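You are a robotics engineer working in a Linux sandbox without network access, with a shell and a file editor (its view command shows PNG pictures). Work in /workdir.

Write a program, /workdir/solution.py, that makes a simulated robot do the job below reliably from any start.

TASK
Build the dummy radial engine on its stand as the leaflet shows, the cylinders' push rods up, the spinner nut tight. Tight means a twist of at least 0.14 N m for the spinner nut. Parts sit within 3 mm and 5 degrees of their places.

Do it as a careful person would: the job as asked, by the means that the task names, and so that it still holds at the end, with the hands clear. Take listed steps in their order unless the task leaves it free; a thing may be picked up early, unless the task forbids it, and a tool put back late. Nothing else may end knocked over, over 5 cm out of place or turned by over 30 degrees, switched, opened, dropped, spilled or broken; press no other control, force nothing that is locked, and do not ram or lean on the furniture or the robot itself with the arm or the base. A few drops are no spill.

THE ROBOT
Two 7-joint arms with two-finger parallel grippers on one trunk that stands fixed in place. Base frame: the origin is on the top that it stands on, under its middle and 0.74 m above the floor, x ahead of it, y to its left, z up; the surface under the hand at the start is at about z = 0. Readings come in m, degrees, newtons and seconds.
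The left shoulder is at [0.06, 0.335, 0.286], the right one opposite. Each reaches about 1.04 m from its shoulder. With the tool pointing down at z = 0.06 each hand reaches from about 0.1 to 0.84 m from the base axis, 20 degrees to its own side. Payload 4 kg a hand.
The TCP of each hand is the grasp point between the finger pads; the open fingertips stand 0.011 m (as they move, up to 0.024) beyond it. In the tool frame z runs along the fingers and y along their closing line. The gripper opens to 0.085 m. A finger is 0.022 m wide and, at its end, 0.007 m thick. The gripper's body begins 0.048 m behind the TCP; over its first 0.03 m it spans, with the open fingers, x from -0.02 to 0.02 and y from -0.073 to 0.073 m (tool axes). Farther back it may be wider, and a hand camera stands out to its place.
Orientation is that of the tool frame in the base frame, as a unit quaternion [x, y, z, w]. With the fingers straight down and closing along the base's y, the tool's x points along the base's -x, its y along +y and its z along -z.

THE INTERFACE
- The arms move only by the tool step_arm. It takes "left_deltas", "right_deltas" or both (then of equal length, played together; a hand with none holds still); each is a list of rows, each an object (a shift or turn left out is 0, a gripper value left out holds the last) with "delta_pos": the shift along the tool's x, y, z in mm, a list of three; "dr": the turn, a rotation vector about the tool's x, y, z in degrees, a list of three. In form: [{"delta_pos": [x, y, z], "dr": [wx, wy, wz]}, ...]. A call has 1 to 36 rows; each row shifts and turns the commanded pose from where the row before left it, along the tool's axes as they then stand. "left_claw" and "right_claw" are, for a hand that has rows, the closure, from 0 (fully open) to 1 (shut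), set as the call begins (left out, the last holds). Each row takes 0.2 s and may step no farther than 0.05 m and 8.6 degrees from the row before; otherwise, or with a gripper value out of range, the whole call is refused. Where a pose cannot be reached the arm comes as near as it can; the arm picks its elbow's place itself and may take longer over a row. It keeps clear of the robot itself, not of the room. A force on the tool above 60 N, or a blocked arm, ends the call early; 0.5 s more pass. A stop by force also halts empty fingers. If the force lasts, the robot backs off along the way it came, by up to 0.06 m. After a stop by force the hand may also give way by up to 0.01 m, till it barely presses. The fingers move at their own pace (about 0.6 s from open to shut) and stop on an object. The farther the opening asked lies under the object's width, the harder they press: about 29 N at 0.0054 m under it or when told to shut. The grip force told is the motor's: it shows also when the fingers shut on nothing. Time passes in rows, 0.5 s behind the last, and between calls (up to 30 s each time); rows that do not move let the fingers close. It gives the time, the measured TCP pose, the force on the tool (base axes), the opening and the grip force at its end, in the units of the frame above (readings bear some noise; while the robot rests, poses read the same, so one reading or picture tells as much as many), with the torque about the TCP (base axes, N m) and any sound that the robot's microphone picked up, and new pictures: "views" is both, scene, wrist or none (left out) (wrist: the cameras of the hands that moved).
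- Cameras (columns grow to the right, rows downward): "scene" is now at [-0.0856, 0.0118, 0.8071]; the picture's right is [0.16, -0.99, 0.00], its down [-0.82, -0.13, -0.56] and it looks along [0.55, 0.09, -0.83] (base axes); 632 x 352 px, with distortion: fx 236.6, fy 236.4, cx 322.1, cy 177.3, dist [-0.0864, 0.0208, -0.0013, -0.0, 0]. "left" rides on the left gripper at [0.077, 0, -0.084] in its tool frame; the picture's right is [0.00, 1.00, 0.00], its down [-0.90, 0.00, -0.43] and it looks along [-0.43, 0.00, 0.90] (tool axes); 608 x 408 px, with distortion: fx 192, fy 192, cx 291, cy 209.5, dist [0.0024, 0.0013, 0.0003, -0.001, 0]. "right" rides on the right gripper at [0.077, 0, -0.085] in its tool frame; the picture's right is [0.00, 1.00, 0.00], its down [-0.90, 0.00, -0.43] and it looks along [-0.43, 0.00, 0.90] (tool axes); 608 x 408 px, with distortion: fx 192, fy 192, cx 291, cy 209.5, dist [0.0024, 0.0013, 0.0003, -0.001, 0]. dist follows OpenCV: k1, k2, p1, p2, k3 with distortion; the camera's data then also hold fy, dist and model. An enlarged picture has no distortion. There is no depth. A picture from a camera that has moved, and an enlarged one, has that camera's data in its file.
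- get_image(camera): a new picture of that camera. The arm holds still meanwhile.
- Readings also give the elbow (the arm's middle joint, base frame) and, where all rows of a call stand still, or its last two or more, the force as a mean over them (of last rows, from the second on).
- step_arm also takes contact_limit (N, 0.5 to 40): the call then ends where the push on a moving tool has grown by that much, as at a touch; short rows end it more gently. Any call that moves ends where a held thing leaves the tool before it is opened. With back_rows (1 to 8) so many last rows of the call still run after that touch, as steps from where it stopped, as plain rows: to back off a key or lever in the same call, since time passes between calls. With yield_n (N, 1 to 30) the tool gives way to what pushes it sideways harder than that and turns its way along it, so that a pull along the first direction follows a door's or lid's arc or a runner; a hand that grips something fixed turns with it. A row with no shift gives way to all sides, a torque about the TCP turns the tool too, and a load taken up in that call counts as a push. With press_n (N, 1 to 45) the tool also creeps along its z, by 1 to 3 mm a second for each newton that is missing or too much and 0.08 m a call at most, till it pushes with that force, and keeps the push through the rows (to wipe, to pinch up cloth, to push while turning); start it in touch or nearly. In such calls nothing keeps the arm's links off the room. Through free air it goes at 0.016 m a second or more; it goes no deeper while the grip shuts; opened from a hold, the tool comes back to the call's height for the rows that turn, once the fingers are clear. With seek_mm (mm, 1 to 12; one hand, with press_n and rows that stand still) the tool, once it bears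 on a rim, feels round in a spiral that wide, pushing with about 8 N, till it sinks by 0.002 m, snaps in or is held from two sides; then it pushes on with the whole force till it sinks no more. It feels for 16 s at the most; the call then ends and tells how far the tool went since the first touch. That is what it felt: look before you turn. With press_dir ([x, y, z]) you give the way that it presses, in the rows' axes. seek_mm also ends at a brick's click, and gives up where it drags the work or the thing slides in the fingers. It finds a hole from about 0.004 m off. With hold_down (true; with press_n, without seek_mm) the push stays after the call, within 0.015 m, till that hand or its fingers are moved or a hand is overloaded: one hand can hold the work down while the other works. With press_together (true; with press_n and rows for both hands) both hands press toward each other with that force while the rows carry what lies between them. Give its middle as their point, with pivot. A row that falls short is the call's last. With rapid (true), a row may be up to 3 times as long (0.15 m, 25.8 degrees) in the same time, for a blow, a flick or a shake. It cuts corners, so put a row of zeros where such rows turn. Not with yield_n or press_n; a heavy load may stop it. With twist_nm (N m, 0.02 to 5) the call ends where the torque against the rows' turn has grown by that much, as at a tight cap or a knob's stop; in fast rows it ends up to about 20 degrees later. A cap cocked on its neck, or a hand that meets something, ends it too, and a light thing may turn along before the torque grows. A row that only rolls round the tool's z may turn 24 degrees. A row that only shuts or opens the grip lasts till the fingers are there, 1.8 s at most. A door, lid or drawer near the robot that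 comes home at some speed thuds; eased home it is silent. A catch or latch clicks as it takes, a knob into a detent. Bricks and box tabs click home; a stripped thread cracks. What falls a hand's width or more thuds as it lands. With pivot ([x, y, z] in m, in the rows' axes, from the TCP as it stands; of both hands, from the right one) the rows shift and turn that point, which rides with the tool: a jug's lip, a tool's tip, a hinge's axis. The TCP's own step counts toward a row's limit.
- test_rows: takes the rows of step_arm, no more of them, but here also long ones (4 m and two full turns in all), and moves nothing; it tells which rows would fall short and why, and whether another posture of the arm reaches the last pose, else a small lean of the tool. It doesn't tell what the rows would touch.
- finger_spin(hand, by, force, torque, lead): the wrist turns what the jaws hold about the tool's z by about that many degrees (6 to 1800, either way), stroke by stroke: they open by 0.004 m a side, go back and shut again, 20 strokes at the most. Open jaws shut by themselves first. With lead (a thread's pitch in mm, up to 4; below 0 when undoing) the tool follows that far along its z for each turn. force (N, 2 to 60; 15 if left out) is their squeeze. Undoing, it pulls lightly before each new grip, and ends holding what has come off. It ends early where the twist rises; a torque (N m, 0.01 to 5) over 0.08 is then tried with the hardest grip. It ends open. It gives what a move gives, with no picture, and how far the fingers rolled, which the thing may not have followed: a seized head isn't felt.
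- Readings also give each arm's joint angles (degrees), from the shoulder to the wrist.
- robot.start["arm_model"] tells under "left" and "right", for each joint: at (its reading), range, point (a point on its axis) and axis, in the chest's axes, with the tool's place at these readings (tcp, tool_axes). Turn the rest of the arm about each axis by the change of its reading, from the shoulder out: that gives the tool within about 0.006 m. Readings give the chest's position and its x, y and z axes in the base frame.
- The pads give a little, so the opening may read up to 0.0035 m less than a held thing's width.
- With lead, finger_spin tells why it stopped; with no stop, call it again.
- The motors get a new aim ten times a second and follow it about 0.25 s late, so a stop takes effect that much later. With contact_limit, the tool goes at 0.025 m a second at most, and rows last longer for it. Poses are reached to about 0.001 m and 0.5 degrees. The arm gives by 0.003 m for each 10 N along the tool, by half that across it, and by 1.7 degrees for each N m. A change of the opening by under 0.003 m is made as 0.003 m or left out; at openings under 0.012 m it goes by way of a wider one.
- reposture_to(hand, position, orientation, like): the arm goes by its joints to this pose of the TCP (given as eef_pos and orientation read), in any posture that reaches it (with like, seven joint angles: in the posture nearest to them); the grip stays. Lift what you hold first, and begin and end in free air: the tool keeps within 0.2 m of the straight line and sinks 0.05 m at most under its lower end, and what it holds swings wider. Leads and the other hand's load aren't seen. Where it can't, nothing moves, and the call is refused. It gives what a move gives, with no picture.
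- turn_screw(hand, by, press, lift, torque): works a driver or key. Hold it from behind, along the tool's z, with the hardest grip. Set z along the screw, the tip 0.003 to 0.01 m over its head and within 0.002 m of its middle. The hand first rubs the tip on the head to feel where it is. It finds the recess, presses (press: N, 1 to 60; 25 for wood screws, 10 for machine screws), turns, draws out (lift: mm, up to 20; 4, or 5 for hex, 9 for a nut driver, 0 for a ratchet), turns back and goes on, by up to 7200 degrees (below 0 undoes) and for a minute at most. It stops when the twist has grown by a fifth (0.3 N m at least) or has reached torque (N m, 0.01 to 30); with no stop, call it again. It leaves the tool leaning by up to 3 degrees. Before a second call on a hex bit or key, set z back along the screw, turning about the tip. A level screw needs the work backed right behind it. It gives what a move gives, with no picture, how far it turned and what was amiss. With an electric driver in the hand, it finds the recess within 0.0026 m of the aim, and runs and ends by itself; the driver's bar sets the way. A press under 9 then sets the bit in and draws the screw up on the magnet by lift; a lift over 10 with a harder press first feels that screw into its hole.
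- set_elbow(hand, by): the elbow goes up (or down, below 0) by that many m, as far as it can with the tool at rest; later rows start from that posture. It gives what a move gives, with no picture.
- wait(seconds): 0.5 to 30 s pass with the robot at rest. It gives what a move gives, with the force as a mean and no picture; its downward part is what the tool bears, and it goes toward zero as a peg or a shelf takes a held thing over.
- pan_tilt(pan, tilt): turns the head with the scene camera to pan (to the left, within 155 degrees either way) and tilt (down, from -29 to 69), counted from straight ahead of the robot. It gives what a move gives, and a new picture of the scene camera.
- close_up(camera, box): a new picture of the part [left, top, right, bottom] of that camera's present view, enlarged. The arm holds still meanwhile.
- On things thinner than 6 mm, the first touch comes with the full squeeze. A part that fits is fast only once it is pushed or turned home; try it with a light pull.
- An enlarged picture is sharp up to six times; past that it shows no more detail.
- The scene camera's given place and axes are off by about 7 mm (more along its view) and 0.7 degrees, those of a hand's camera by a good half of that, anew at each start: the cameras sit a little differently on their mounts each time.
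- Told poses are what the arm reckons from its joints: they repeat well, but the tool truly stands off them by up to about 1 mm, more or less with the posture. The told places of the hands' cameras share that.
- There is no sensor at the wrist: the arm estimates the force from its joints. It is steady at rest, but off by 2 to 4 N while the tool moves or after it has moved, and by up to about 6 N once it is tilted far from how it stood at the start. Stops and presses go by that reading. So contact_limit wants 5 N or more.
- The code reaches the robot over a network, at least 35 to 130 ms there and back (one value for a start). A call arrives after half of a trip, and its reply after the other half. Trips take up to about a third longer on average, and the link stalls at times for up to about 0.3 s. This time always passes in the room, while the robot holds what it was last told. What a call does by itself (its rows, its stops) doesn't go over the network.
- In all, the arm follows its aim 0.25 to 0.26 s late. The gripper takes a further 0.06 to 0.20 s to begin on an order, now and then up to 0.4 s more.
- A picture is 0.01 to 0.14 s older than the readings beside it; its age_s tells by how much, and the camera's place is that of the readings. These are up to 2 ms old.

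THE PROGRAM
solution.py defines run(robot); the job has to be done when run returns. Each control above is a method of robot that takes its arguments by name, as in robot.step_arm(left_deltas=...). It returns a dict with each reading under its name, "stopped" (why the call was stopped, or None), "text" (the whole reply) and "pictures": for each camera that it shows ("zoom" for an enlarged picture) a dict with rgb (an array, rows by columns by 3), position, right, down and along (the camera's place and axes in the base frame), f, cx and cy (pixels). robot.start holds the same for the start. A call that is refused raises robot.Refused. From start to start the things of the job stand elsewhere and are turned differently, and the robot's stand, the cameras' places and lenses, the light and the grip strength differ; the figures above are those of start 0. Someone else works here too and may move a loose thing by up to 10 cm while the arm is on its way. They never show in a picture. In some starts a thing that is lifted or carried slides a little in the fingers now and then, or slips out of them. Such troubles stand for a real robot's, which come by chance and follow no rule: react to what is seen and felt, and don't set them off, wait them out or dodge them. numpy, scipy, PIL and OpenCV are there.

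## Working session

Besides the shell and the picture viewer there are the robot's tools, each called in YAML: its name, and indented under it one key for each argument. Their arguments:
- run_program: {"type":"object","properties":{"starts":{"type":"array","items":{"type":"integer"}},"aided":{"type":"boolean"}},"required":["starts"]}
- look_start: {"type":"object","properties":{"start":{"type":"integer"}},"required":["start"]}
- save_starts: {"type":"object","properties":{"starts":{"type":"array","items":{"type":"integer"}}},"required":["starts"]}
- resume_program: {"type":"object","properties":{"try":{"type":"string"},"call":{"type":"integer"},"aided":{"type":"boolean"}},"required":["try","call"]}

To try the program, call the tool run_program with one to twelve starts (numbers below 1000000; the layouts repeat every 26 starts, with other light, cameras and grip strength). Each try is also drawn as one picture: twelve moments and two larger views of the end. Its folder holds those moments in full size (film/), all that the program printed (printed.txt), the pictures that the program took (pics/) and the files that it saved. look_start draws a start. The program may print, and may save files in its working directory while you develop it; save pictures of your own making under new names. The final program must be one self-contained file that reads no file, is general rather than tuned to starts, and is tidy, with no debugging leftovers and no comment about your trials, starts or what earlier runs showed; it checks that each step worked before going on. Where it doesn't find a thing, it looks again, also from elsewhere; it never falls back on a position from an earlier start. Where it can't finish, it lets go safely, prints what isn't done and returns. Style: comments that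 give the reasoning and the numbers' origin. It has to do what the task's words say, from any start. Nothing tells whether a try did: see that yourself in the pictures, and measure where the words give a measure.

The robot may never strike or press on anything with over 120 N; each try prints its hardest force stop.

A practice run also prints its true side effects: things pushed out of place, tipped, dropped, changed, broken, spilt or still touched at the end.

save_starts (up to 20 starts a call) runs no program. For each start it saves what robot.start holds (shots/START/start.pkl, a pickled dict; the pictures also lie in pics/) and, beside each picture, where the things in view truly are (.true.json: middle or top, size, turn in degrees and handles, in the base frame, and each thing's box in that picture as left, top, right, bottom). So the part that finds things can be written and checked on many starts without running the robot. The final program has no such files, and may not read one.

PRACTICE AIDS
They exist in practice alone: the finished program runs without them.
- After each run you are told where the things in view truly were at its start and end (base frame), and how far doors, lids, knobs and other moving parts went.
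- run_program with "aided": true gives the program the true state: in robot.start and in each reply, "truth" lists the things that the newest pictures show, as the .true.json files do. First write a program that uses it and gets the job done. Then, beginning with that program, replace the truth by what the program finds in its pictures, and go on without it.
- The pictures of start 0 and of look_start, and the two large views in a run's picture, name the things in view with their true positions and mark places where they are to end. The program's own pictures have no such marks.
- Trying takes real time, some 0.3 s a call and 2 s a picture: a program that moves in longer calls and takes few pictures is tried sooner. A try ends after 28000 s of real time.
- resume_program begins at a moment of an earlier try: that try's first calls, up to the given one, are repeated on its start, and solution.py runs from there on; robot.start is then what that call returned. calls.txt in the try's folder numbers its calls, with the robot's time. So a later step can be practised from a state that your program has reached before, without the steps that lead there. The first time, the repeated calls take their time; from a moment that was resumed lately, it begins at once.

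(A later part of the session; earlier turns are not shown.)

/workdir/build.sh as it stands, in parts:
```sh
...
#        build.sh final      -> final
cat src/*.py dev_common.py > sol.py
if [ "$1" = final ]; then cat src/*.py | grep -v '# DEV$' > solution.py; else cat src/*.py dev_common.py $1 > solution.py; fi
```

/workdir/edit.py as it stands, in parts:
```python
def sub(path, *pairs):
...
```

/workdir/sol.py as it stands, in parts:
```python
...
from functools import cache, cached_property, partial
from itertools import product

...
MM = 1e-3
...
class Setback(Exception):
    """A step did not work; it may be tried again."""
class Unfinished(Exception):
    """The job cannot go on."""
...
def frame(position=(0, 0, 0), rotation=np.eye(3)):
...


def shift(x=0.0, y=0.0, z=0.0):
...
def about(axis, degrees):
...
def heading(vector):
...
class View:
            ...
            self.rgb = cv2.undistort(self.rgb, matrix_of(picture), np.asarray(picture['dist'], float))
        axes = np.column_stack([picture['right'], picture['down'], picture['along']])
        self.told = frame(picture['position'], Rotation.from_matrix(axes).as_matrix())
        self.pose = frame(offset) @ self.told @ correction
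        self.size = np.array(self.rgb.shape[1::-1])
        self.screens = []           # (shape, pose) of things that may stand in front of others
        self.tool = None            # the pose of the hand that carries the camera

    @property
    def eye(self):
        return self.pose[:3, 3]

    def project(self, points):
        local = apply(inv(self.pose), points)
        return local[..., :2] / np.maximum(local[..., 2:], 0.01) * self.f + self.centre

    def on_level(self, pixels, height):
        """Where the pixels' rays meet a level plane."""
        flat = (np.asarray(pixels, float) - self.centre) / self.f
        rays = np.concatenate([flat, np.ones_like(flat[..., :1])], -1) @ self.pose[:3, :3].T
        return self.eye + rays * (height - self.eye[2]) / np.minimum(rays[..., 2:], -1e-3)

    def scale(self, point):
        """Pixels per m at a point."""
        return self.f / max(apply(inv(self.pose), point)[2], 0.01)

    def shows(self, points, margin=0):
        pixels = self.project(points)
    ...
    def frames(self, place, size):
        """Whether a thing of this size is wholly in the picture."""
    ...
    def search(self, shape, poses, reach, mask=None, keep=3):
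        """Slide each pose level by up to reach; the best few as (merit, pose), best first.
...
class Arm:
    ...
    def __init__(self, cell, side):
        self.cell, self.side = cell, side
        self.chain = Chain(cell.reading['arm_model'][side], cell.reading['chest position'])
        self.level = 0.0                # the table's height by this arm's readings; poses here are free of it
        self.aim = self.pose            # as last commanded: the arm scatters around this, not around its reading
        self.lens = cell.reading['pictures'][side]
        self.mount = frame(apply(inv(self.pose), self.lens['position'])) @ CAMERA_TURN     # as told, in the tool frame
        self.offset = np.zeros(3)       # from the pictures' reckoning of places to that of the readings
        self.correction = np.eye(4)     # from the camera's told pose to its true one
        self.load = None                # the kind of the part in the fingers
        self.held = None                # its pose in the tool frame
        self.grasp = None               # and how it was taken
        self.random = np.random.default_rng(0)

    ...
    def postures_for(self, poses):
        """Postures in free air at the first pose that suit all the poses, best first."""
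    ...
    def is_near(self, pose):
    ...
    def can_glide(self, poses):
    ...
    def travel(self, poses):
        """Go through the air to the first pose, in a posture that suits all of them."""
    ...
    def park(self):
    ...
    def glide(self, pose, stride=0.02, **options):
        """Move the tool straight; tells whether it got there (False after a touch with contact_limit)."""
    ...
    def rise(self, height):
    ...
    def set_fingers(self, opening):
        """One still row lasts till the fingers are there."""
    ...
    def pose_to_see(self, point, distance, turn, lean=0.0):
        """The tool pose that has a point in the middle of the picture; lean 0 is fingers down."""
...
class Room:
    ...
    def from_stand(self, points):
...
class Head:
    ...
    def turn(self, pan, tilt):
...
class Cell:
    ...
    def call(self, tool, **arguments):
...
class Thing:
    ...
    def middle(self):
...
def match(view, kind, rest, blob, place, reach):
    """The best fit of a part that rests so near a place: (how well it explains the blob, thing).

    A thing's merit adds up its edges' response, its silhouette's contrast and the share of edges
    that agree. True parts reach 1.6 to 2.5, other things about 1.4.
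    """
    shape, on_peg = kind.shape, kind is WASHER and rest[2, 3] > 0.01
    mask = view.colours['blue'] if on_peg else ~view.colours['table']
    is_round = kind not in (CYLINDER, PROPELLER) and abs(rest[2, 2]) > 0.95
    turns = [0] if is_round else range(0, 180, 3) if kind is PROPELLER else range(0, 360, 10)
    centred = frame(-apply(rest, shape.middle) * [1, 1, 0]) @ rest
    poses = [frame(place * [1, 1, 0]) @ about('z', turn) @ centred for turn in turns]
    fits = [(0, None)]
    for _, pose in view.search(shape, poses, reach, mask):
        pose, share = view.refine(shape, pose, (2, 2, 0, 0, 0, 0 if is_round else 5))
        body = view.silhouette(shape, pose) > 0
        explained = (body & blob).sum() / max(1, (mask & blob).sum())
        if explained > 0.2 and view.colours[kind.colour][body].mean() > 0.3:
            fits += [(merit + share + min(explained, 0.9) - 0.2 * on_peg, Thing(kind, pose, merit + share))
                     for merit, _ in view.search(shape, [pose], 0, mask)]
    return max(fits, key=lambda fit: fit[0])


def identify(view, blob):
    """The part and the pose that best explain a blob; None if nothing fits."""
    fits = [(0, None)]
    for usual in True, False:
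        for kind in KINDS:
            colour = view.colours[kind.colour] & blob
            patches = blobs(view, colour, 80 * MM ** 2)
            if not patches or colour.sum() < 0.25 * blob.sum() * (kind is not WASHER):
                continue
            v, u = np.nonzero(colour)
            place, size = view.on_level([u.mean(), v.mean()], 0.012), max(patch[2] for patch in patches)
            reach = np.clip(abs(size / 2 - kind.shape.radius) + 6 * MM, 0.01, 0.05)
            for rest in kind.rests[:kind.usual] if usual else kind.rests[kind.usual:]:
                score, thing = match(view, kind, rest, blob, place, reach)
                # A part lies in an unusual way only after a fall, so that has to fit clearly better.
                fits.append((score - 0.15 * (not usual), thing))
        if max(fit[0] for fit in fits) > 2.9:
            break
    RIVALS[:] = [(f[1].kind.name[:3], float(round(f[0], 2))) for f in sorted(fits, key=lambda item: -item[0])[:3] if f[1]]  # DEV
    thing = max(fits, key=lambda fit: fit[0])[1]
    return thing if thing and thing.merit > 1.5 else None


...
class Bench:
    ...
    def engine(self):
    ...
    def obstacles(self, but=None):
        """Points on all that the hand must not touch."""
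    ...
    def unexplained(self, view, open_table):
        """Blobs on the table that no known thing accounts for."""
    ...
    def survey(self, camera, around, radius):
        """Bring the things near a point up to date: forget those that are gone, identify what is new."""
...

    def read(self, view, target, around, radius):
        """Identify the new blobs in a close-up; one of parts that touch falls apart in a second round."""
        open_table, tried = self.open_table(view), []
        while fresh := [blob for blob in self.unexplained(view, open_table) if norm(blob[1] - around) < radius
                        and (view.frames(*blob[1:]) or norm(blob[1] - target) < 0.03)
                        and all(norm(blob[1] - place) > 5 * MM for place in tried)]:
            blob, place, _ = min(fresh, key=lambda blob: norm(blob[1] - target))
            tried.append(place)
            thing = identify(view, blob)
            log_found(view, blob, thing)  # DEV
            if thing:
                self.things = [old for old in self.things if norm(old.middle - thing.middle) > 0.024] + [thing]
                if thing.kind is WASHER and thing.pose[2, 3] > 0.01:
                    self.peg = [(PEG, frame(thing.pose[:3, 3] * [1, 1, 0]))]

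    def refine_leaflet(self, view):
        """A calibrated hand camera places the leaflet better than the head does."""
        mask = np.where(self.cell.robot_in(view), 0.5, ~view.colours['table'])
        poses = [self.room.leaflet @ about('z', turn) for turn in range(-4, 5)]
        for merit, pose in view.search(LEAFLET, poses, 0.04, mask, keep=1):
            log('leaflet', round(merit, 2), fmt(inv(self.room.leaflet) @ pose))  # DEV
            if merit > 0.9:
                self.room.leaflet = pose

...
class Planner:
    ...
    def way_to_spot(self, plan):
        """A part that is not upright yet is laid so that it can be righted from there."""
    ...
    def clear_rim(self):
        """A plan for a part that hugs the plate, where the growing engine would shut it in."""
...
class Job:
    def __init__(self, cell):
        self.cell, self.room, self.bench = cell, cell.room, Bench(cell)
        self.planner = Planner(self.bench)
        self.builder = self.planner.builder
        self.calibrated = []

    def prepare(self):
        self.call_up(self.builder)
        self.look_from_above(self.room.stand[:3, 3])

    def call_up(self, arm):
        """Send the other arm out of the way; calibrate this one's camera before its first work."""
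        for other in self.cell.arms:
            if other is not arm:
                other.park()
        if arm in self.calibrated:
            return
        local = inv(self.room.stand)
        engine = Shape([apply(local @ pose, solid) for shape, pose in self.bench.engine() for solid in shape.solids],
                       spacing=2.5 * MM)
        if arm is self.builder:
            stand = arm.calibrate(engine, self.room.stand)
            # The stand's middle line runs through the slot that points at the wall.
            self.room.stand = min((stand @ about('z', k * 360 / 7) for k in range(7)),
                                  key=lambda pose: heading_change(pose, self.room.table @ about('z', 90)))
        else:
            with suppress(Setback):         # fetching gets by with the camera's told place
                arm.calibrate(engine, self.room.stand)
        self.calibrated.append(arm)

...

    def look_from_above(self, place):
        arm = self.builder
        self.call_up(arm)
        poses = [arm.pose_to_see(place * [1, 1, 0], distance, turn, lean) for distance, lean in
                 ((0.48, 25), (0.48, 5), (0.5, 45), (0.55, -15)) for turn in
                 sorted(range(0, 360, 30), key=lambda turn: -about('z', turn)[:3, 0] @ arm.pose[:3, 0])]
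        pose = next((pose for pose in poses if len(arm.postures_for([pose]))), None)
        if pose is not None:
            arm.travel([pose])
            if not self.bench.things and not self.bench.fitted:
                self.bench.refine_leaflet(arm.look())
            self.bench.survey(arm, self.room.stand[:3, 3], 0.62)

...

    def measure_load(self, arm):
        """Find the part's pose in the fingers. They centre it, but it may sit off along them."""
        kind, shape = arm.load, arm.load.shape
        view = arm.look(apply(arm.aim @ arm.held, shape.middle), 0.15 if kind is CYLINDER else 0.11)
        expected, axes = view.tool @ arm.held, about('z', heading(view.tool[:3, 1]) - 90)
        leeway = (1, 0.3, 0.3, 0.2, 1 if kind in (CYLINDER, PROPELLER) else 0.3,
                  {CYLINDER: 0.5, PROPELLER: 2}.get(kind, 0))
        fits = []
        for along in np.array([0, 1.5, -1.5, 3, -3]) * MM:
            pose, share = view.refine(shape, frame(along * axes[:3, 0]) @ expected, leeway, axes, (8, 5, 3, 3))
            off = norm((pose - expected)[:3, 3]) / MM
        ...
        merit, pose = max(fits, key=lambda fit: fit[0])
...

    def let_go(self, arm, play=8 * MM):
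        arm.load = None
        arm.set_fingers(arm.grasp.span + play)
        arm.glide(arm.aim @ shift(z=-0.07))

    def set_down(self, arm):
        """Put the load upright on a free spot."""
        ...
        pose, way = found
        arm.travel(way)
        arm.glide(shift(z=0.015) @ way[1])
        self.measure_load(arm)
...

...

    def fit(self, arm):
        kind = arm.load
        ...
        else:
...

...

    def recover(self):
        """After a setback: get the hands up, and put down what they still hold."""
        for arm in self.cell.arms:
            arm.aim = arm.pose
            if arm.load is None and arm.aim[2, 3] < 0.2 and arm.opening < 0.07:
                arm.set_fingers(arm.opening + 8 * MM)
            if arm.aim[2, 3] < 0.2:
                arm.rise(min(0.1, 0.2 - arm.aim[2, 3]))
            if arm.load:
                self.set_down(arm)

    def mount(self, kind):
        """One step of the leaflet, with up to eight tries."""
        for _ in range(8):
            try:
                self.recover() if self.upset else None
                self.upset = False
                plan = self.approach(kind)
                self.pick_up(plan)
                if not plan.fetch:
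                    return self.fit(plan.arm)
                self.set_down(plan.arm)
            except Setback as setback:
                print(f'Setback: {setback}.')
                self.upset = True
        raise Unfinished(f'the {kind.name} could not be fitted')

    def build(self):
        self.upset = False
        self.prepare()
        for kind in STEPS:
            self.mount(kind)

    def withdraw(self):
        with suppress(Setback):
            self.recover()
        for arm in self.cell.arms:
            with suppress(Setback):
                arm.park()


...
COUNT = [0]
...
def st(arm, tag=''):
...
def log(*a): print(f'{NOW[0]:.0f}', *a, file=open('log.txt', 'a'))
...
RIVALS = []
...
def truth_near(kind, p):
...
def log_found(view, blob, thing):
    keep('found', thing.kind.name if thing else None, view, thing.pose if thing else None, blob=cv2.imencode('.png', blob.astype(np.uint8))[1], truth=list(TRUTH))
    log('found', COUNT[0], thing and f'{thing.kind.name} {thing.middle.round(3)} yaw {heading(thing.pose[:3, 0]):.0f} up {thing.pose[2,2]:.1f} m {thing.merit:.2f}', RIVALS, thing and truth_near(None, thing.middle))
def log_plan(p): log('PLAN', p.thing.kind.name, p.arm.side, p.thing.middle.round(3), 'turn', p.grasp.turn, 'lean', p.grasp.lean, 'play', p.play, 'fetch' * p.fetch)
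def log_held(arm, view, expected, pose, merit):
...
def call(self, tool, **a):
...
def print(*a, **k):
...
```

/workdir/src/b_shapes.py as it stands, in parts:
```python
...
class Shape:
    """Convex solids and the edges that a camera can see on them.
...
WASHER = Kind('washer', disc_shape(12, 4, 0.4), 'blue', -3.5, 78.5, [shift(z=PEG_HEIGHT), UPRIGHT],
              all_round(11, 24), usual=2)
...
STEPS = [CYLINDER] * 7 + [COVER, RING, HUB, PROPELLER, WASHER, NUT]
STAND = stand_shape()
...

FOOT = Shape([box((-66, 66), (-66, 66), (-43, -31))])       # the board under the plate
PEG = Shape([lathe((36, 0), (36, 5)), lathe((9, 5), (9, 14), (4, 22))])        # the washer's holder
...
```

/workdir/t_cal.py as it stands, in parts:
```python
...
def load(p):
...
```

```bash
cd /workdir && python - <<'E'
from edit import sub
sub('b_shapes.py',"FOOT = Shape(","PLATE = Shape(STAND.solids[:1])\nFOOT = Shape(")
sub('f_survey.py',
("    centred = frame(","    fits = [(0, None)]\n    for _, pose in view.search(shape, poses"),
"    poses = [frame(place * [1, 1, 0]) @ about('z', turn) @ rest for turn in turns]\n",
"def identify(view, blob):","def identify(view, blob, kinds):",
"        for kind in KINDS:","        for kind in kinds:",
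("    def read(self","    def refine_leaflet"),
'''    def read(self, view, target, around, radius):
        """Identify the new blobs in a close-up; one of parts that touch falls apart in a second round."""
        open_table, tried = self.open_table(view), []
        view.screens.append((PLATE, self.room.stand))
        while fresh := [blob for blob in self.unexplained(view, open_table) if norm(blob[1] - around) < radius
                        and (view.frames(*blob[1:]) or norm(blob[1] - target) < 0.03)
                        and all(norm(blob[1] - place) > 5 * MM for place in tried)]:
            blob, place, _ = min(fresh, key=lambda blob: norm(blob[1] - target))
            tried.append(place)
            thing = identify(view, blob, dict.fromkeys(STEPS[len(self.fitted):]))
            log_found(view, blob, thing)  # DEV
            self.strangers = [old for old in self.strangers if norm(old[0] - place) > 0.03]
            if thing is None:
                self.strangers.append((place, view.on_level(np.argwhere(blob)[::10, ::-1], 0.012)))
                continue
            self.things = [old for old in self.things if norm(old.middle - thing.middle) > 0.024] + [thing]
            if thing.kind is WASHER and thing.pose[2, 3] > 0.01:
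                self.peg = [(PEG, frame(thing.pose[:3, 3] * [1, 1, 0]))]

''',
"    @property\n    def due(self):\n        return STEPS[len(self.fitted)]\n",
'''    @property
    def due(self):
        return STEPS[len(self.fitted)]

    def loose(self, kind):
        return [thing for thing in self.things if thing.kind is kind]

    def complete(self):
        """Whether all parts that are still to be fitted have been found."""
        rest = STEPS[len(self.fitted):]
        return all(len(self.loose(kind)) >= rest.count(kind) for kind in rest)
''')
sub('d_arm.py',"        self.grasp = None               # and how it was taken\n","        self.plan = None                # and the plan by which it was taken\n")
sub('h_job.py',
("        self.calibrated = []","    def call_up"),'''        self.calibrated = []
        self.upset = False          # whether a step was broken off, so that the hands may be anywhere

    def prepare(self):
        """Take stock before building, while the table round the stand is open to view."""
        self.call_up(self.builder)
        for _ in islice(self.looks(), 3):
            if self.bench.complete():
                break

''',
("    def look_from_above","    def measure_load"),
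'''    def look_at(self, place, distance):
        """Survey a place from as nearly above as an arm can get."""
        for arm in sorted(self.cell.arms, key=lambda arm: arm is not self.builder):
            turns = sorted(range(0, 360, 30), key=lambda turn: -about('z', turn)[:3, 0] @ arm.pose[:3, 0])
            poses = (arm.pose_to_see(place * [1, 1, 0], distance * farther, turn, lean)
                     for farther, lean in ((1, 25), (1, 5), (1.05, 45), (1.15, -15)) for turn in turns)
            pose = next((pose for pose in poses if len(arm.postures_for([pose]))), None)
            if pose is not None:
                self.call_up(arm)
                arm.travel([pose])
                if not self.bench.things and not self.bench.fitted:
                    self.bench.refine_leaflet(arm.look())
                return self.bench.survey(arm, place, 1.3 * distance)

    def look_with_head(self):
        for arm in self.cell.arms:
            arm.park()
        self.cell.head.turn(heading(self.room.stand[:3, 3] + [0.16, 0, 0]), 62)
        self.bench.survey(self.cell.head, self.room.stand[:3, 3], 0.62)

    def look_at_strangers(self):
        """What could not be told from afar may be a part that lies in shadow or askew."""
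        places = [place for place, outline in self.bench.strangers if self.room.from_stand(place) < 0.5
                  and np.ptp(outline, axis=0).max() < 2.6 * self.bench.due.shape.radius + 0.02]
        for place in sorted(places, key=self.room.from_stand)[:4]:
            if not self.bench.complete():
                self.look_at(place, 0.24)

    def looks(self):
        """Look for parts from one place after another, yielding after each."""
        stand = self.room.stand[:3, 3]
        looks = [partial(self.look_at, stand, 0.48), self.look_at_strangers, self.look_with_head]
        for aside in (0.3, -0.1), (-0.3, -0.1), (0, -0.2), (0.4, 0.25), (-0.4, 0.25):
            looks += [partial(self.look_at, stand + self.room.table[:3, :2] @ aside, 0.45)]
        for look in looks + [self.look_at_strangers]:
            with suppress(Setback):
                look()
            yield

    def choose(self):
        for _ in chain([None], self.looks()):
            if plan := self.planner.clear_rim() or self.planner.plan(self.bench.loose(self.bench.due)):
                return plan
        raise Unfinished(f'no {self.bench.due.name} can be found and reached')

    # ---- picking up and setting down

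    def approach(self):
        """Bring a hand over a part, and look again from there, till plan and sight agree."""
        plan = self.choose()
        for _ in range(6):
            arm, thing = plan.arm, plan.thing
            log_plan(plan)  # DEV
            self.call_up(arm)
            arm.travel(plan.way)
            arm.set_fingers(plan.grasp.span + plan.play)
            self.bench.things.remove(thing)
            self.bench.survey(arm, thing.middle, 0.14)
            plan = self.planner.plan([new for new in self.bench.loose(thing.kind) if norm(new.middle - thing.middle) < 0.03])
            if plan and plan.arm is arm and arm.is_near(plan.way[0]) and arm.can_glide(plan.way):
                return plan
            plan = plan or self.choose()
        raise Setback(f'the {thing.kind.name} cannot be made out from close by')

    def pick_up(self, plan):
        arm, thing, grasp, (_, tool, *way_out) = plan.arm, plan.thing, plan.grasp, plan.way
        if abs(arm.opening - grasp.span - plan.play) > 3 * MM:
            arm.set_fingers(grasp.span + plan.play)
        self.bench.things.remove(thing)         # whatever happens now, it has to be looked for anew
        arm.glide(tool @ shift(z=-0.045))
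        if not arm.glide(tool, contact_limit=7) and norm((arm.aim - tool)[:3, 3]) > 2 * MM:
            raise Setback(f'the fingers met something beside the {thing.kind.name}')
        arm.set_fingers(0)
        st(arm, 'shut')  # DEV
        # The pads give by up to 3.5 mm; a part that is taken aslant may turn in them and get narrower still.
        if not -(10 if plan.fetch else 4) * MM < arm.opening - grasp.span < 4 * MM:
            raise Setback(f'the fingers missed the {thing.kind.name}')
        arm.load, arm.held, arm.plan = thing.kind, inv(grasp.tool), plan
        for pose in way_out:
            arm.glide(pose)

''',
"arm.set_fingers(arm.grasp.span + play)","arm.set_fingers(arm.opening + play)",
("    def set_down","        arm.travel(way)\n        arm.glide(shift(z=0.015)"),
'''    def set_down(self, plan):
        arm, kind, (pose, way) = plan.arm, plan.thing.kind, plan.goal
''',
("    def fit(self, arm):","        arm.travel(way)\n        entry"),
'''    def fit(self, plan):
        arm, kind, (seat, way) = plan.arm, plan.thing.kind, plan.goal
''',
("    def recover(self):","    def withdraw"),
'''    def recover(self):
        """After a setback: get the hands up, and put down what they still hold."""
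        self.cell.call('wait', seconds=2)       # what fell comes to rest
        for arm in self.cell.arms:
            arm.aim = arm.pose
            if arm.load is None and arm.aim[2, 3] < 0.2 and 0.012 < arm.opening < 0.07:
                arm.set_fingers(arm.opening + 8 * MM)
            if arm.aim[2, 3] < 0.2:
                arm.rise(min(0.1, 0.2 - arm.aim[2, 3]))
            if arm.load:
                plan = arm.plan
                plan.points = self.bench.obstacles()
                plan.goal = self.planner.way_to_spot(plan)
                if plan.goal is None:
                    raise Setback(f'there is no place to put the {arm.load.name} down')
                self.set_down(plan)
        self.upset = False

    def advance(self):
        """Move parts till one more sits on the engine."""
        self.planner.unrest = 0
        for _ in range(16):
            try:
                if self.upset:
                    self.recover()
                plan = self.approach()
                self.pick_up(plan)
                if not plan.fetch:
                    return self.fit(plan)
                self.set_down(plan)
            except Setback as setback:
                print(f'Setback: {setback}.')
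                self.upset = True
                self.planner.unrest += 10
        raise Unfinished(f'the {self.bench.due.name} could not be fitted')

    def build(self):
        self.prepare()
        for _ in STEPS:
            self.advance()

''')
sub('a_head.py',"from itertools import product","from itertools import chain, islice, product")
s=open('dev_common.py').read()
s=s.replace("'turn', p.grasp.turn, 'lean', p.grasp.lean, 'play', p.play, 'fetch' * p.fetch)","'span', round(p.grasp.span/MM), 'leans', np.round(p.grasp.leans), 'play', p.play, 'cost', round(p.cost), 'fetch' * p.fetch, 'drawn' * (len(p.way) > 3))")
s=s.replace("""    log('found', COUNT[0], thing and f'{thing.kind.name} {thing.middle.round(3)} yaw {heading(thing.pose[:3, 0]):.0f} up {thing.pose[2,2]:.1f} m {thing.merit:.2f}', RIVALS, thing and truth_near(None, thing.middle))""",
"""    at = thing.middle if thing else view.on_level(np.argwhere(blob).mean(0)[::-1], .012)
    log('found', COUNT[0], thing and f'{thing.kind.name} yaw {heading(thing.pose[:3, 0]):.0f} up {thing.pose[2,2]:.2f} m {thing.merit:.2f}', at.round(3), RIVALS, truth_near(None, at))""")
open('dev_common.py','w').write(s)
E
./build.sh; python -m pyflakes sol.py 2>/dev/null | head
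```

```text
(no output)
```

run_program:
  starts: [2,4,12,15,17,19]
  aided: true

```text
start 2: the program ran to its end; ended at 687 s after 417 calls; force stops 0; side effects: none; picture: runs/019_start2/film.png
truly, at the start (base frame, m): finned cylinder middle [0.282, -0.265, 0.015], turned -108.0 degrees; finned cylinder middle [0.191, -0.057, 0.015], turned 31.0 degrees; finned cylinder middle [0.261, 0.173, 0.015], turned 35.0 degrees; finned cylinder middle [0.268, -0.11, 0.015], turned 70.0 degrees; finned cylinder middle [0.392, 0.0, 0.015], turned 130.0 degrees; finned cylinder middle [0.225, 0.077, 0.015], turned 125.0 degrees; finned cylinder middle [0.368, 0.108, 0.015], turned 108.0 degrees; crankcase cover middle [0.622, 0.219, 0.015], turned 62.0 degrees; ignition ring middle [0.767, 0.411, 0.005], turned 94.0 degrees; drive hub middle [0.58, 0.294, 0.006], turned -170.0 degrees; wooden propeller middle [0.652, 0.087, 0.006], turned -125.0 degrees; propeller washer middle [0.68, 0.299, 0.016], turned 26.0 degrees; spinner nut middle [0.755, 0.2, 0.013], turned -163.0 degrees; leaflet middle [0.405, 0.415, 0.133], turned 36.0 degrees
truly, at the end (base frame, m): finned cylinder middle [0.484, 0.117, 0.059], turned -71.0 degrees; finned cylinder middle [0.514, 0.203, 0.059], turned 32.0 degrees; finned cylinder middle [0.52, 0.153, 0.059], turned -19.0 degrees; finned cylinder middle [0.471, 0.23, 0.059], turned 83.0 degrees; finned cylinder middle [0.406, 0.166, 0.059], turned -175.0 degrees; finned cylinder middle [0.434, 0.122, 0.059], turned -120.0 degrees; finned cylinder middle [0.423, 0.214, 0.059], turned 134.0 degrees; crankcase cover middle [0.465, 0.172, 0.083], turned 77.0 degrees; ignition ring middle [0.465, 0.171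, 0.087], turned 118.0 degrees; drive hub middle [0.465, 0.172, 0.104], turned -168.0 degrees; wooden propeller middle [0.38, 0.098, 0.043], turned -124.0 degrees; propeller washer middle [0.68, 0.299, 0.016], turned 26.0 degrees; spinner nut middle [0.755, 0.2, 0.013], turned -163.0 degrees
Setback: the cylinder cannot be made out from close by.
Setback: the cylinder cannot be made out from close by.
Setback: the drive hub slipped out.
Setback: the fingers missed the propeller.
Not finished: the propeller is not home. Still to be fitted: propeller, washer, spinner nut.

start 4: the program ran to its end; ended at 640 s after 400 calls; force stops 0; side effects: none; picture: runs/019_start4/film.png
truly, at the start (base frame, m): finned cylinder middle [0.533, 0.276, 0.015], turned -97.0 degrees; finned cylinder middle [0.674, 0.285, 0.015], turned 154.0 degrees; finned cylinder middle [0.549, 0.076, 0.015], turned -123.0 degrees; finned cylinder middle [0.762, 0.098, 0.015], turned 97.0 degrees; finned cylinder middle [0.78, 0.249, 0.015], turned 30.0 degrees; finned cylinder middle [0.596, 0.31, 0.015], turned -64.0 degrees; finned cylinder middle [0.64, 0.085, 0.015], turned 10.0 degrees; crankcase cover middle [0.172, 0.132, 0.015], turned 40.0 degrees; ignition ring middle [0.069, 0.228, 0.005], turned -107.0 degrees; drive hub middle [0.02, 0.127, 0.006], turned 132.0 degrees; wooden propeller middle [0.359, 0.269, 0.006], turned 166.0 degrees; propeller washer middle [0.198, 0.321, 0.016], turned -159.0 degrees; spinner nut middle [0.289, 0.18, 0.013], turned 144.0 degrees; leaflet middle [0.4, -0.113, 0.133], turned 179.0 degrees; washer peg middle [0.198, 0.321, 0.011], turned -159.0 degrees
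truly, at the end (base frame, m): finned cylinder middle [0.4, 0.098, 0.059], turned -90.0 degrees; finned cylinder middle [0.343, 0.17, 0.059], turned 167.0 degrees; finned cylinder middle [0.354, 0.12, 0.059], turned -142.0 degrees; finned cylinder middle [0.374, 0.21, 0.059], turned 116.0 degrees; finned cylinder middle [0.425, 0.21, 0.059], turned 64.0 degrees; finned cylinder middle [0.446, 0.121, 0.059], turned -39.0 degrees; finned cylinder middle [0.457, 0.17, 0.059], turned 13.0 degrees; crankcase cover middle [0.4, 0.157, 0.083], turned 41.0 degrees; ignition ring middle [0.401, 0.157, 0.087], turned -107.0 degrees; drive hub middle [0.4, 0.157, 0.104], turned 131.0 degrees; wooden propeller middle [0.266, 0.135, 0.037], turned -176.0 degrees; propeller washer middle [0.198, 0.321, 0.016], turned -159.0 degrees; spinner nut middle [0.596, 0.181, 0.012], turned 167.0 degrees
Setback: the fingers missed the propeller.
Setback: the ignition ring cannot be made out from close by.
Setback: the ignition ring cannot be made out from close by.
Setback: the ignition ring cannot be made out from close by.
Not finished: the propeller is not home. Still to be fitted: propeller, washer, spinner nut.

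start 12: the program ran to its end; ended at 4519 s after 1646 calls; force stops 0; side effects: none; picture: runs/019_start12/film.png
truly, at the start (base frame, m): finned cylinder middle [0.263, -0.409, 0.015], turned 163.0 degrees; finned cylinder middle [0.154, -0.384, 0.015], turned 172.0 degrees; finned cylinder middle [0.316, -0.319, 0.015], turned 94.0 degrees; finned cylinder middle [0.19, -0.132, 0.015], turned 2.0 degrees; finned cylinder middle [0.16, -0.239, 0.015], turned -41.0 degrees; finned cylinder middle [0.32, -0.119, 0.015], turned 55.0 degrees; finned cylinder middle [0.245, -0.315, 0.015], turned 48.0 degrees; crankcase cover middle [0.835, -0.28, 0.015], turned -49.0 degrees; ignition ring middle [0.635, -0.253, 0.005], turned 25.0 degrees; drive hub middle [0.434, -0.088, 0.006], turned 73.0 degrees; wooden propeller middle [0.519, -0.382, 0.006], turned 10.0 degrees; propeller washer middle [0.722, -0.335, 0.016], turned 2.0 degrees; spinner nut middle [0.373, -0.289, 0.013], turned 88.0 degrees; leaflet middle [0.511, 0.076, 0.133], turned -9.0 degrees
truly, at the end (base frame, m): finned cylinder middle [0.393, -0.221, 0.059], turned -167.0 degrees; finned cylinder middle [0.154, -0.384, 0.015], turned 172.0 degrees; finned cylinder middle [0.405, -0.171, 0.059], turned 141.0 degrees; finned cylinder middle [0.19, -0.132, 0.015], turned 2.0 degrees; finned cylinder middle [0.16, -0.239, 0.015], turned -41.0 degrees; finned cylinder middle [0.496, -0.171, 0.059], turned 39.0 degrees; finned cylinder middle [0.45, -0.149, 0.059], turned 90.0 degrees; crankcase cover middle [0.835, -0.28, 0.015], turned -49.0 degrees; ignition ring middle [0.635, -0.253, 0.005], turned 25.0 degrees; drive hub middle [0.3, -0.09, 0.006], turned 68.0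 degrees; wooden propeller middle [0.519, -0.382, 0.006], turned 10.0 degrees; propeller washer middle [0.722, -0.335, 0.016], turned 2.0 degrees; spinner nut middle [0.148, 0.118, 0.012], turned -150.0 degrees
Setback: the cylinder cannot be made out from close by.
Setback: the cylinder cannot be made out from close by.
Setback: the cylinder cannot be made out from close by.
Setback: the cylinder cannot be made out from close by.
Setback: the cylinder cannot be made out from close by.
Setback: the cylinder cannot be made out from close by.
Setback: the cylinder cannot be made out from close by.
Setback: the cylinder cannot be made out from close by.
Setback: the cylinder cannot be made out from close by.
Setback: the cylinder cannot be made out from close by.
Setback: the cylinder cannot be made out from close by.
Setback: the cylinder cannot be made out from close by.
Setback: the cylinder cannot be made out from close by.
Setback: the cylinder cannot be made out from close by.
Setback: the cylinder cannot be made out from close by.
Setback: the cylinder cannot be made out from close by.
Not finished: the cylinder could not be fitted. Still to be fitted: cylinder, cylinder, cylinder, cover, ignition ring, drive hub, propeller, washer, spinner nut.

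start 15: the program crashed; ended at 4 s after 2 calls; force stops 0; side effects: none; picture: runs/019_start15/film.png
truly, at the start (base frame, m): finned cylinder middle [0.597, 0.201, 0.015], turned -112.0 degrees; finned cylinder middle [0.64, 0.13, 0.015], turned 11.0 degrees; finned cylinder middle [0.46, 0.395, 0.015], turned 161.0 degrees; finned cylinder middle [0.616, 0.414, 0.015], turned -156.0 degrees; finned cylinder middle [0.814, 0.287, 0.015], turned 68.0 degrees; finned cylinder middle [0.742, 0.212, 0.015], turned -120.0 degrees; finned cylinder middle [0.658, 0.321, 0.015], turned -91.0 degrees; crankcase cover middle [0.131, 0.14, 0.015], turned 32.0 degrees; ignition ring middle [0.265, 0.074, 0.005], turned -60.0 degrees; drive hub middle [0.285, 0.263, 0.006], turned -87.0 degrees; wooden propeller middle [0.494, 0.305, 0.006], turned 1.0 degrees; propeller washer middle [0.327, 0.338, 0.016], turned -144.0 degrees; spinner nut middle [0.183, 0.392, 0.013], turned 92.0 degrees; leaflet middle [0.548, -0.025, 0.133], turned -179.0 degrees; washer peg middle [0.327, 0.338, 0.011], turned -144.0 degrees
truly, at the end (base frame, m): finned cylinder middle [0.597, 0.201, 0.015], turned -112.0 degrees; finned cylinder middle [0.64, 0.13, 0.015], turned 11.0 degrees; finned cylinder middle [0.46, 0.395, 0.015], turned 161.0 degrees; finned cylinder middle [0.616, 0.414, 0.015], turned -156.0 degrees; finned cylinder middle [0.814, 0.287, 0.015], turned 68.0 degrees; finned cylinder middle [0.742, 0.212, 0.015], turned -120.0 degrees; finned cylinder middle [0.658, 0.321, 0.015], turned -91.0 degrees; crankcase cover middle [0.131, 0.14, 0.015], turned 32.0 degrees; ignition ring middle [0.265, 0.074, 0.005], turned -60.0 degrees; drive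 hub middle [0.285, 0.263, 0.006], turned -87.0 degrees; wooden propeller middle [0.494, 0.305, 0.006], turned 1.0 degrees; propeller washer middle [0.327, 0.338, 0.016], turned -144.0 degrees; spinner nut middle [0.183, 0.392, 0.013], turned 92.0 degrees; leaflet middle [0.548, -0.025, 0.133], turned -179.0 degrees; washer peg middle [0.327, 0.338, 0.011], turned -144.0 degrees
Traceback (most recent call last):
  File "solution.py", line 1740, in run
    cell.room = survey_room(cell, [View(cell.head.lens)] + [cell.head.turn(pan, 62) for pan in (-40, 40)])
                ~~~~~~~~~~~^^^^^^^^^^^^^^^^^^^^^^^^^^^^^^^^^^^^^^^^^^^^^^^^^^^^^^^^^^^^^^^^^^^^^^^^^^^^^^^
  File "solution.py", line 1054, in survey_room
    merit, leaflet = max((find_leaflet(view, cell.robot_in(view), plate, along) for view in views),
                     ~~~^^^^^^^^^^^^^^^^^^^^^^^^^^^^^^^^^^^^^^^^^^^^^^^^^^^^^^^^^^^^^^^^^^^^^^^^^^^
  File "solution.py", line 1054, in <genexpr>
    merit, leaflet = max((find_leaflet(view, cell.robot_in(view), plate, along) for view in views),
                          ~~~~~~~~~~~~^^^^^^^^^^^^^^^^^^^^^^^^^^^^^^^^^^^^^^^^^
  File "solution.py", line 1047, in find_leaflet
    found = [view.search(LEAFLET, [pose @ about('z', turn) for turn in range(-9, 10, 3)], 0.04, mask)[0]
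             ~~~~~~~~~~~~~~~~~~~~~~~~~~~~~~~~~~~~~~~~~~~~~~~~~~~~~~~~~~~~~~~~~~~~~~~~~~~~~~~~~~~~~~~~^^^
IndexError: list index out of range

start 17: the program ran to its end; ended at 745 s after 372 calls; force stops 0; side effects: none; picture: runs/019_start17/film.png
truly, at the start (base frame, m): finned cylinder middle [0.495, -0.312, 0.015], turned 92.0 degrees; finned cylinder middle [0.313, -0.256, 0.015], turned -56.0 degrees; finned cylinder middle [0.179, -0.3, 0.015], turned -131.0 degrees; finned cylinder middle [0.112, -0.061, 0.015], turned -143.0 degrees; finned cylinder middle [0.178, -0.367, 0.015], turned 7.0 degrees; finned cylinder middle [0.14, -0.14, 0.015], turned -92.0 degrees; finned cylinder middle [0.248, -0.165, 0.015], turned 105.0 degrees; crankcase cover middle [0.757, -0.411, 0.015], turned -33.0 degrees; ignition ring middle [0.634, -0.247, 0.005], turned -2.0 degrees; drive hub middle [0.529, -0.091, 0.006], turned 128.0 degrees; wooden propeller middle [0.495, -0.401, 0.006], turned 8.0 degrees; propeller washer middle [0.75, -0.272, 0.016], turned -9.0 degrees; spinner nut middle [0.789, -0.148, 0.013], turned -101.0 degrees; leaflet middle [0.421, 0.059, 0.133], turned 5.0 degrees
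truly, at the end (base frame, m): finned cylinder middle [0.45, -0.149, 0.059], turned 90.0 degrees; finned cylinder middle [0.475, -0.26, 0.059], turned -64.0 degrees; finned cylinder middle [0.496, -0.17, 0.059], turned 39.0 degrees; finned cylinder middle [0.393, -0.22, 0.059], turned -167.0 degrees; finned cylinder middle [0.507, -0.22, 0.059], turned -13.0 degrees; finned cylinder middle [0.424, -0.26, 0.059], turned -116.0 degrees; finned cylinder middle [0.404, -0.171, 0.059], turned 142.0 degrees; crankcase cover middle [0.45, -0.207, 0.083], turned -33.0 degrees; ignition ring middle [0.45, -0.207, 0.087], turned -1.0 degrees; drive hub middle [0.45, -0.207, 0.104], turned 127.0 degrees; wooden propeller middle [0.45, -0.207, 0.116], turned 0.0 degrees; propeller washer middle [0.45, -0.207, 0.124], turned -9.0 degrees; spinner nut middle [0.45, -0.207, 0.143], turned 108.0 degrees
The engine is built and its nut is tight.

start 19: the program ran to its end; ended at 3475 s after 2244 calls; force stops 0; side effects: none; picture: runs/019_start19/film.png
truly, at the start (base frame, m): finned cylinder middle [0.355, -0.283, 0.015], turned -17.0 degrees; finned cylinder middle [0.154, -0.265, 0.015], turned -141.0 degrees; finned cylinder middle [0.071, -0.101, 0.015], turned -156.0 degrees; finned cylinder middle [0.24, -0.083, 0.015], turned 162.0 degrees; finned cylinder middle [0.243, -0.162, 0.015], turned 111.0 degrees; finned cylinder middle [0.259, -0.382, 0.015], turned 94.0 degrees; finned cylinder middle [0.15, -0.183, 0.015], turned 106.0 degrees; crankcase cover middle [0.843, -0.33, 0.015], turned -172.0 degrees; ignition ring middle [0.794, -0.096, 0.005], turned -177.0 degrees; drive hub middle [0.744, -0.363, 0.006], turned 96.0 degrees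; wooden propeller middle [0.467, -0.356, 0.006], turned -179.0 degrees; propeller washer middle [0.644, -0.396, 0.016], turned -35.0 degrees; spinner nut middle [0.672, -0.128, 0.013], turned 22.0 degrees; leaflet middle [0.445, 0.084, 0.133], turned 9.0 degrees; washer peg middle [0.644, -0.396, 0.011], turned -35.0 degrees
truly, at the end (base frame, m): finned cylinder middle [0.475, -0.259, 0.059], turned -64.0 degrees; finned cylinder middle [0.424, -0.259, 0.059], turned -117.0 degrees; finned cylinder middle [0.393, -0.22, 0.059], turned -168.0 degrees; finned cylinder middle [0.404, -0.172, 0.059], turned 143.0 degrees; finned cylinder middle [0.45, -0.149, 0.059], turned 90.0 degrees; finned cylinder middle [0.506, -0.22, 0.059], turned -13.0 degrees; finned cylinder middle [0.496, -0.17, 0.059], turned 39.0 degrees; crankcase cover middle [0.45, -0.207, 0.083], turned -172.0 degrees; ignition ring middle [0.45, -0.208, 0.087], turned -179.0 degrees; drive hub middle [0.45, -0.207, 0.104], turned 97.0 degrees; wooden propeller middle [0.412, -0.115, 0.052], turned 82.0 degrees; propeller washer middle [0.644, -0.396, 0.016], turned -35.0 degrees; spinner nut middle [0.672, -0.128, 0.013], turned 22.0 degrees
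Setback: the fingers missed the cylinder.
Setback: the fingers missed the propeller.
Setback: the spinner nut cannot be made out from close by.
Setback: the spinner nut cannot be made out from close by.
Setback: the spinner nut cannot be made out from close by.
Setback: the spinner nut cannot be made out from close by.
Setback: the spinner nut cannot be made out from close by.
Setback: the spinner nut cannot be made out from close by.
Setback: the spinner nut cannot be made out from close by.
Setback: the spinner nut cannot be made out from close by.
Setback: the spinner nut cannot be made out from close by.
Setback: the spinner nut cannot be made out from close by.
Setback: the spinner nut cannot be made out from close by.
Setback: the spinner nut cannot be made out from close by.
Setback: the spinner nut cannot be made out from close by.
Setback: the spinner nut cannot be made out from close by.
Setback: the spinner nut cannot be made out from close by.
Not finished: the propeller could not be fitted. Still to be fitted: propeller, washer, spinner nut.
```

```bash
cd /workdir; cat > lg.sh <<'E'
#!/bin/bash
# lg.sh run from to
awk -v a=${2:-0} -v b=${3:-99999} '$1>=a && $1<=b' runs/$1/log.txt | sed -E "s/\('//g; s/', /:/g; s/\),//g; s/\)\]/]/; s/  +/ /g; s/stop=stopped in row.*/stop=touch/; s/truth //; s/\[ /[/g" | cut -c1-${W:-190}
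E
chmod +x lg.sh; ./lg.sh 019_start2 | grep -E "PLAN|PRINT|held|FITTED|depth|!|rim|seek|set down" | cut -c1-150 | head -120
```

```text
75 PLAN cylinder left [0.351 0.112 0.015] span 63 leans [0.] play 0.016 cost 84 fetch 
106 held 31 cylinder 1.31 [[-0.43 -0.04 -0.07] [0.01 -0.58 0.01]] w=63.3 finned c d=[-1. -0.1 0.3] yaw 107.0 tilt 1
108 set down z=25.9 off=[[0. 0. 0.] [-0. -0. 0.]] F=[0.6 0.1 1.7] w=63.3 stop=touch
111 PLAN cylinder left [0.19 -0.055 0.015] span 26 leans [0.] play 0.016 cost 1 
129 held 34 cylinder 1.42 [[-0.73 0.25 -0.24] [-0.02 -0.26 -0.14]] w=25.5 finned c d=[-0.5 -1.1 0.3] yaw 32.0 tilt 0
135 depth [[-0.37 -0.02 0.24] [0.06 0.12 0.23]] [0.7 -0.6 2.3] True
137 FITTED 35 cylinder 0.9 [[0.27 -0.19 -0.11] [-0.34 -0.25 0.34]] finned c d=[-0.1 -0.7 0.3] yaw 32.0 tilt 0
138 PLAN cylinder left [0.267 -0.109 0.015] span 26 leans [0.] play 0.016 cost 1 
161 held 38 cylinder 1.44 [[-0.17 0.25 -0.07] [0.04 -0.01 -0.05]] w=25.5 finned c d=[0.2 -0.4 -0.4] yaw 83.0 tilt 1
166 depth [[0.3 -0.2 -0.67] [-0.12 -0. 0.12]] [-1. 0. 6.] True
169 FITTED 39 cylinder 0.85 [[-0.53 -0.47 0.42] [-0.21 0.05 0.29]] finned c d=[0. -0.4 0.3] yaw 83.0 tilt 0
170 PLAN cylinder left [0.3 -0. 0.015] span 26 leans [0.] play 0.016 cost 1 
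187 held 42 cylinder 1.47 [[-0.44 0.24 0.1 ] [-0.03 0. -0.25]] w=25.5 finned c d=[-0.7 -0.3 -0.5] yaw 135.0 tilt 1
193 depth [[-0.13 0.07 0.28] [0.07 0.04 -0.1 ]] [0.3 -0.5 8.7] True
196 FITTED 43 cylinder 0.81 [[0.28 -0.44 -0.04] [-0.46 -0.05 -0.13]] finned c d=[-0. -1. 0.3] yaw 134.0 tilt 0
198 PLAN cylinder left [0.391 -0. 0.015] span 26 leans [-0.] play 0.016 cost 0 
216 held 46 cylinder 1.41 [[-1.12 0.25 -0.08] [-0.01 -0.11 -0.18]] w=25.5 finned c d=[0.6 -0.3 -1. ] yaw -174.0 tilt 0
222 depth [[-0.52 0.18 -0.5 ] [-0. 0.22 0.12]] [-0.3 -0.1 3.9] True
225 FITTED 47 cylinder 0.86 [[0.28 0.14 -0.26] [0.43 -0.35 -0.76]] finned c d=[-0.1 0.2 0.3] yaw -174.0 tilt 0
226 PLAN cylinder left [0.225 0.078 0.015] span 26 leans [-0.] play 0.016 cost 2 
254 held 51 cylinder 1.37 [[-0.91 0.09 0.07] [-0.02 0.2 0.14]] w=26.1 finned c d=[-1. -0.1 -0.2] yaw -123.0 tilt 1
259 depth [[-0.4 -0.16 -0.11] [0.1 0.26 0.04]] [-3. 0.8 6.9] True
263 FITTED 52 cylinder 0.86 [[0.04 -0.01 -0.04] [0.26 -0.33 -0.72]] finned c d=[-0.2 -0. 0.3] yaw -122.0 tilt 0
264 PLAN cylinder left [0.28 -0.264 0.015] span 26 leans [0.] play 0.016 cost 0 
281 held 55 cylinder 1.33 [[-0.26 0.13 -0.13] [-0.01 -0.08 0.06]] w=25.5 finned c d=[-0.8 -0. -0.2] yaw -71.0 tilt 0
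286 depth [[-0.31 0.11 -0.22] [0.15 0.06 -0.09]] [-0.9 0.2 6.7] True
289 FITTED 56 cylinder 0.81 [[0.04 -0.28 -0.12] [-0.35 -0.28 0.1 ]] finned c d=[-0.8 -1. 0.3] yaw -71.0 tilt 0
305 PLAN cylinder right [0.247 0.176 0.015] span 26 leans [-0.] play 0.016 cost 95 fetch 
388 PLAN cylinder left [0.262 0.171 0.015] span 26 leans [0.] play 0.016 cost 69 fetch 
406 PLAN cylinder left [0.261 0.173 0.015] span 26 leans [-0.] play 0.016 cost 9 
418 PLAN cylinder left [0.262 0.173 0.015] span 26 leans [0.] play 0.016 cost 52 fetch 
422 PLAN cylinder left [0.262 0.173 0.015] span 26 leans [0.] play 0.016 cost 52 fetch 
425 PLAN cylinder left [0.262 0.173 0.015] span 26 leans [-0.] play 0.016 cost 52 fetch 
428 PRINT Setback: the cylinder cannot be made out from close by.
435 PLAN cylinder left [0.262 0.173 0.015] span 26 leans [0.] play 0.016 cost 73 fetch 
439 PLAN cylinder left [0.262 0.173 0.015] span 26 leans [0.] play 0.016 cost 42 fetch 
442 PLAN cylinder left [0.262 0.173 0.015] span 26 leans [-0.] play 0.016 cost 42 fetch 
446 PLAN cylinder left [0.261 0.173 0.015] span 26 leans [-0.] play 0.016 cost 42 fetch 
449 PLAN cylinder left [0.262 0.173 0.015] span 26 leans [0.] play 0.016 cost 42 fetch 
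453 PLAN cylinder left [0.262 0.173 0.015] span 26 leans [0.] play 0.016 cost 42 fetch 
456 PRINT Setback: the cylinder cannot be made out from close by.
463 PLAN cylinder left [0.262 0.173 0.015] span 26 leans [-0.] play 0.016 cost 72 fetch 
485 held 96 cylinder 1.33 [[0.07 0.23 -0.01] [-0.01 -0.3 -0.11]] w=26.1 finned c d=[-0.8 -0.1 -0.6] yaw 39.0 tilt 0
487 set down z=28.6 off=[[0. 0. -0.] [-0. 0. 0.]] F=[0.6 -0.3 2.3] w=26.1 stop=touch
490 PLAN cylinder left [0.3 0.09 0.015] span 26 leans [15.] play 0.016 cost 21 
519 held 99 cylinder 1.36 [[0.65 0.25 0.19] [0. 0.05 -0.14]] w=25.5 finned c d=[-0.2 -0.8 0.2] yaw -19.0 tilt 0
525 depth [[0.05 0.29 0.01] [0.1 -0.08 0.22]] [1.7 -0.4 2.1] True
527 FITTED 100 cylinder 0.79 [[0.23 0.28 -0.37] [-0.27 -0.29 0.11]] finned c d=[-0.7 -1.2 0.3] yaw -19.0 tilt 0
528 PLAN cover left [0.622 0.218 0.015] span 30 leans [0.] play 0.016 cost 1 
544 held 104 cover 1.39 [[0.05 0.33 -0.37] [0.02 0.16 0. ]] w=29.1 crankcas d=[-0.9 -0.6 -0.1] yaw 77.0 tilt 0
550 depth [[0.28 -0.43 0.25] [-0.02 -0.16 -0.16]] [1.5 2. 5.1] True
553 FITTED 105 cover 0.88 [[0.55 -0.08 0.43] [-0. 0.02 -0.06]] crankcas d=[-0.8 -0.6 -0.5] yaw 77.0 tilt 0
554 PLAN ignition ring left [0.734 0.407 0.005] span 46 leans [15.] play 0.016 cost 16 
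558 PLAN ignition ring left [0.768 0.409 0.005] span 46 leans [15.] play 0.016 cost 15 
574 held 109 ignition ring 1.42 [[0.61 0.32 -0.25] [0.01 -0.19 0. ]] w=44.7 ignition d=[-0.4 -0.7 0.1] yaw 117.0 tilt 0
578 depth [[-0.52 -0.3 0.81] [0.11 -0.23 -0.08]] [1.1 1.2 2.8] True
581 FITTED 110 ignition ring 1.0 [[-0.35 -0.14 1.09] [-0. 0.34 0.12]] ignition d=[0.2 -0.6 -0.5] yaw 117.0 tilt 0
582 PLAN drive hub left [0.557 0.293 0.006] span 26 leans [-0.] play 0.016 cost 1 
597 ! reposture_to stopped (left hand): the held thing left the tool; the commanded pose is now the measured one None
597 PRINT Setback: the drive hub slipped out.
603 PLAN drive hub left [0.555 0.255 0.006] span 26 leans [0.] play 0.016 cost 2 
620 held 117 drive hub 1.57 [[-0.12 0.32 -0.05] [0.02 -0.02 -0. ]] w=26.1 drive hu d=[0.1 -0.8 -0.1] yaw -179.0 tilt 0
623 depth [[0.08 -0.28 0.05] [-0.1 -0.1 -0.04]] [-0.7 -0.4 6.4] True
626 FITTED 118 drive hub 0.84 [[0.32 -0.14 -0.09] [-0.03 0.05 -0.01]] drive hu d=[-0.8 -0.6 -0.5] yaw -169.0 tilt 0
628 PLAN propeller left [0.652 0.086 0.006] span 24 leans [0.] play 0.016 cost 0 
637 PRINT Setback: the fingers missed the propeller.
644 PLAN propeller left [0.655 0.137 0.006] span 24 leans [-0.] play 0.016 cost 3 
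661 held 125 propeller 0.57 [[-1.57 -0.04 0. ] [-0. 0.14 0.48]] w=24.0 wooden p d=[4.5 4.4 -1.2] yaw -132.0 tilt 0
663 rim z=163.6 off=[[0. 0. 0.] [-0. 0. 0.]] F=[0.5 -1.5 0.9] w=24.0 stop=touch
676 ! step_arm stopped in row 3 (left hand): it sank and bears again, or is held from two sides; the commanded pose is now the measured one None
676 seek t: 676.4
679 depth [[-10.15 0.02 8.99] [-0.15 0.42 -0.05]] [-0.7 -1.8 -0.5] True
681 FITTED 126 propeller 0.34 [[-0.1 -0.37 0.09] [-0.01 0.06 0.48]] wooden p d=[84.2 73.4 72.5] yaw -124.0 tilt 22
681 PRINT Not finished: the propeller is not home. Still to be fitted: propeller, washer, spinner nut.
```

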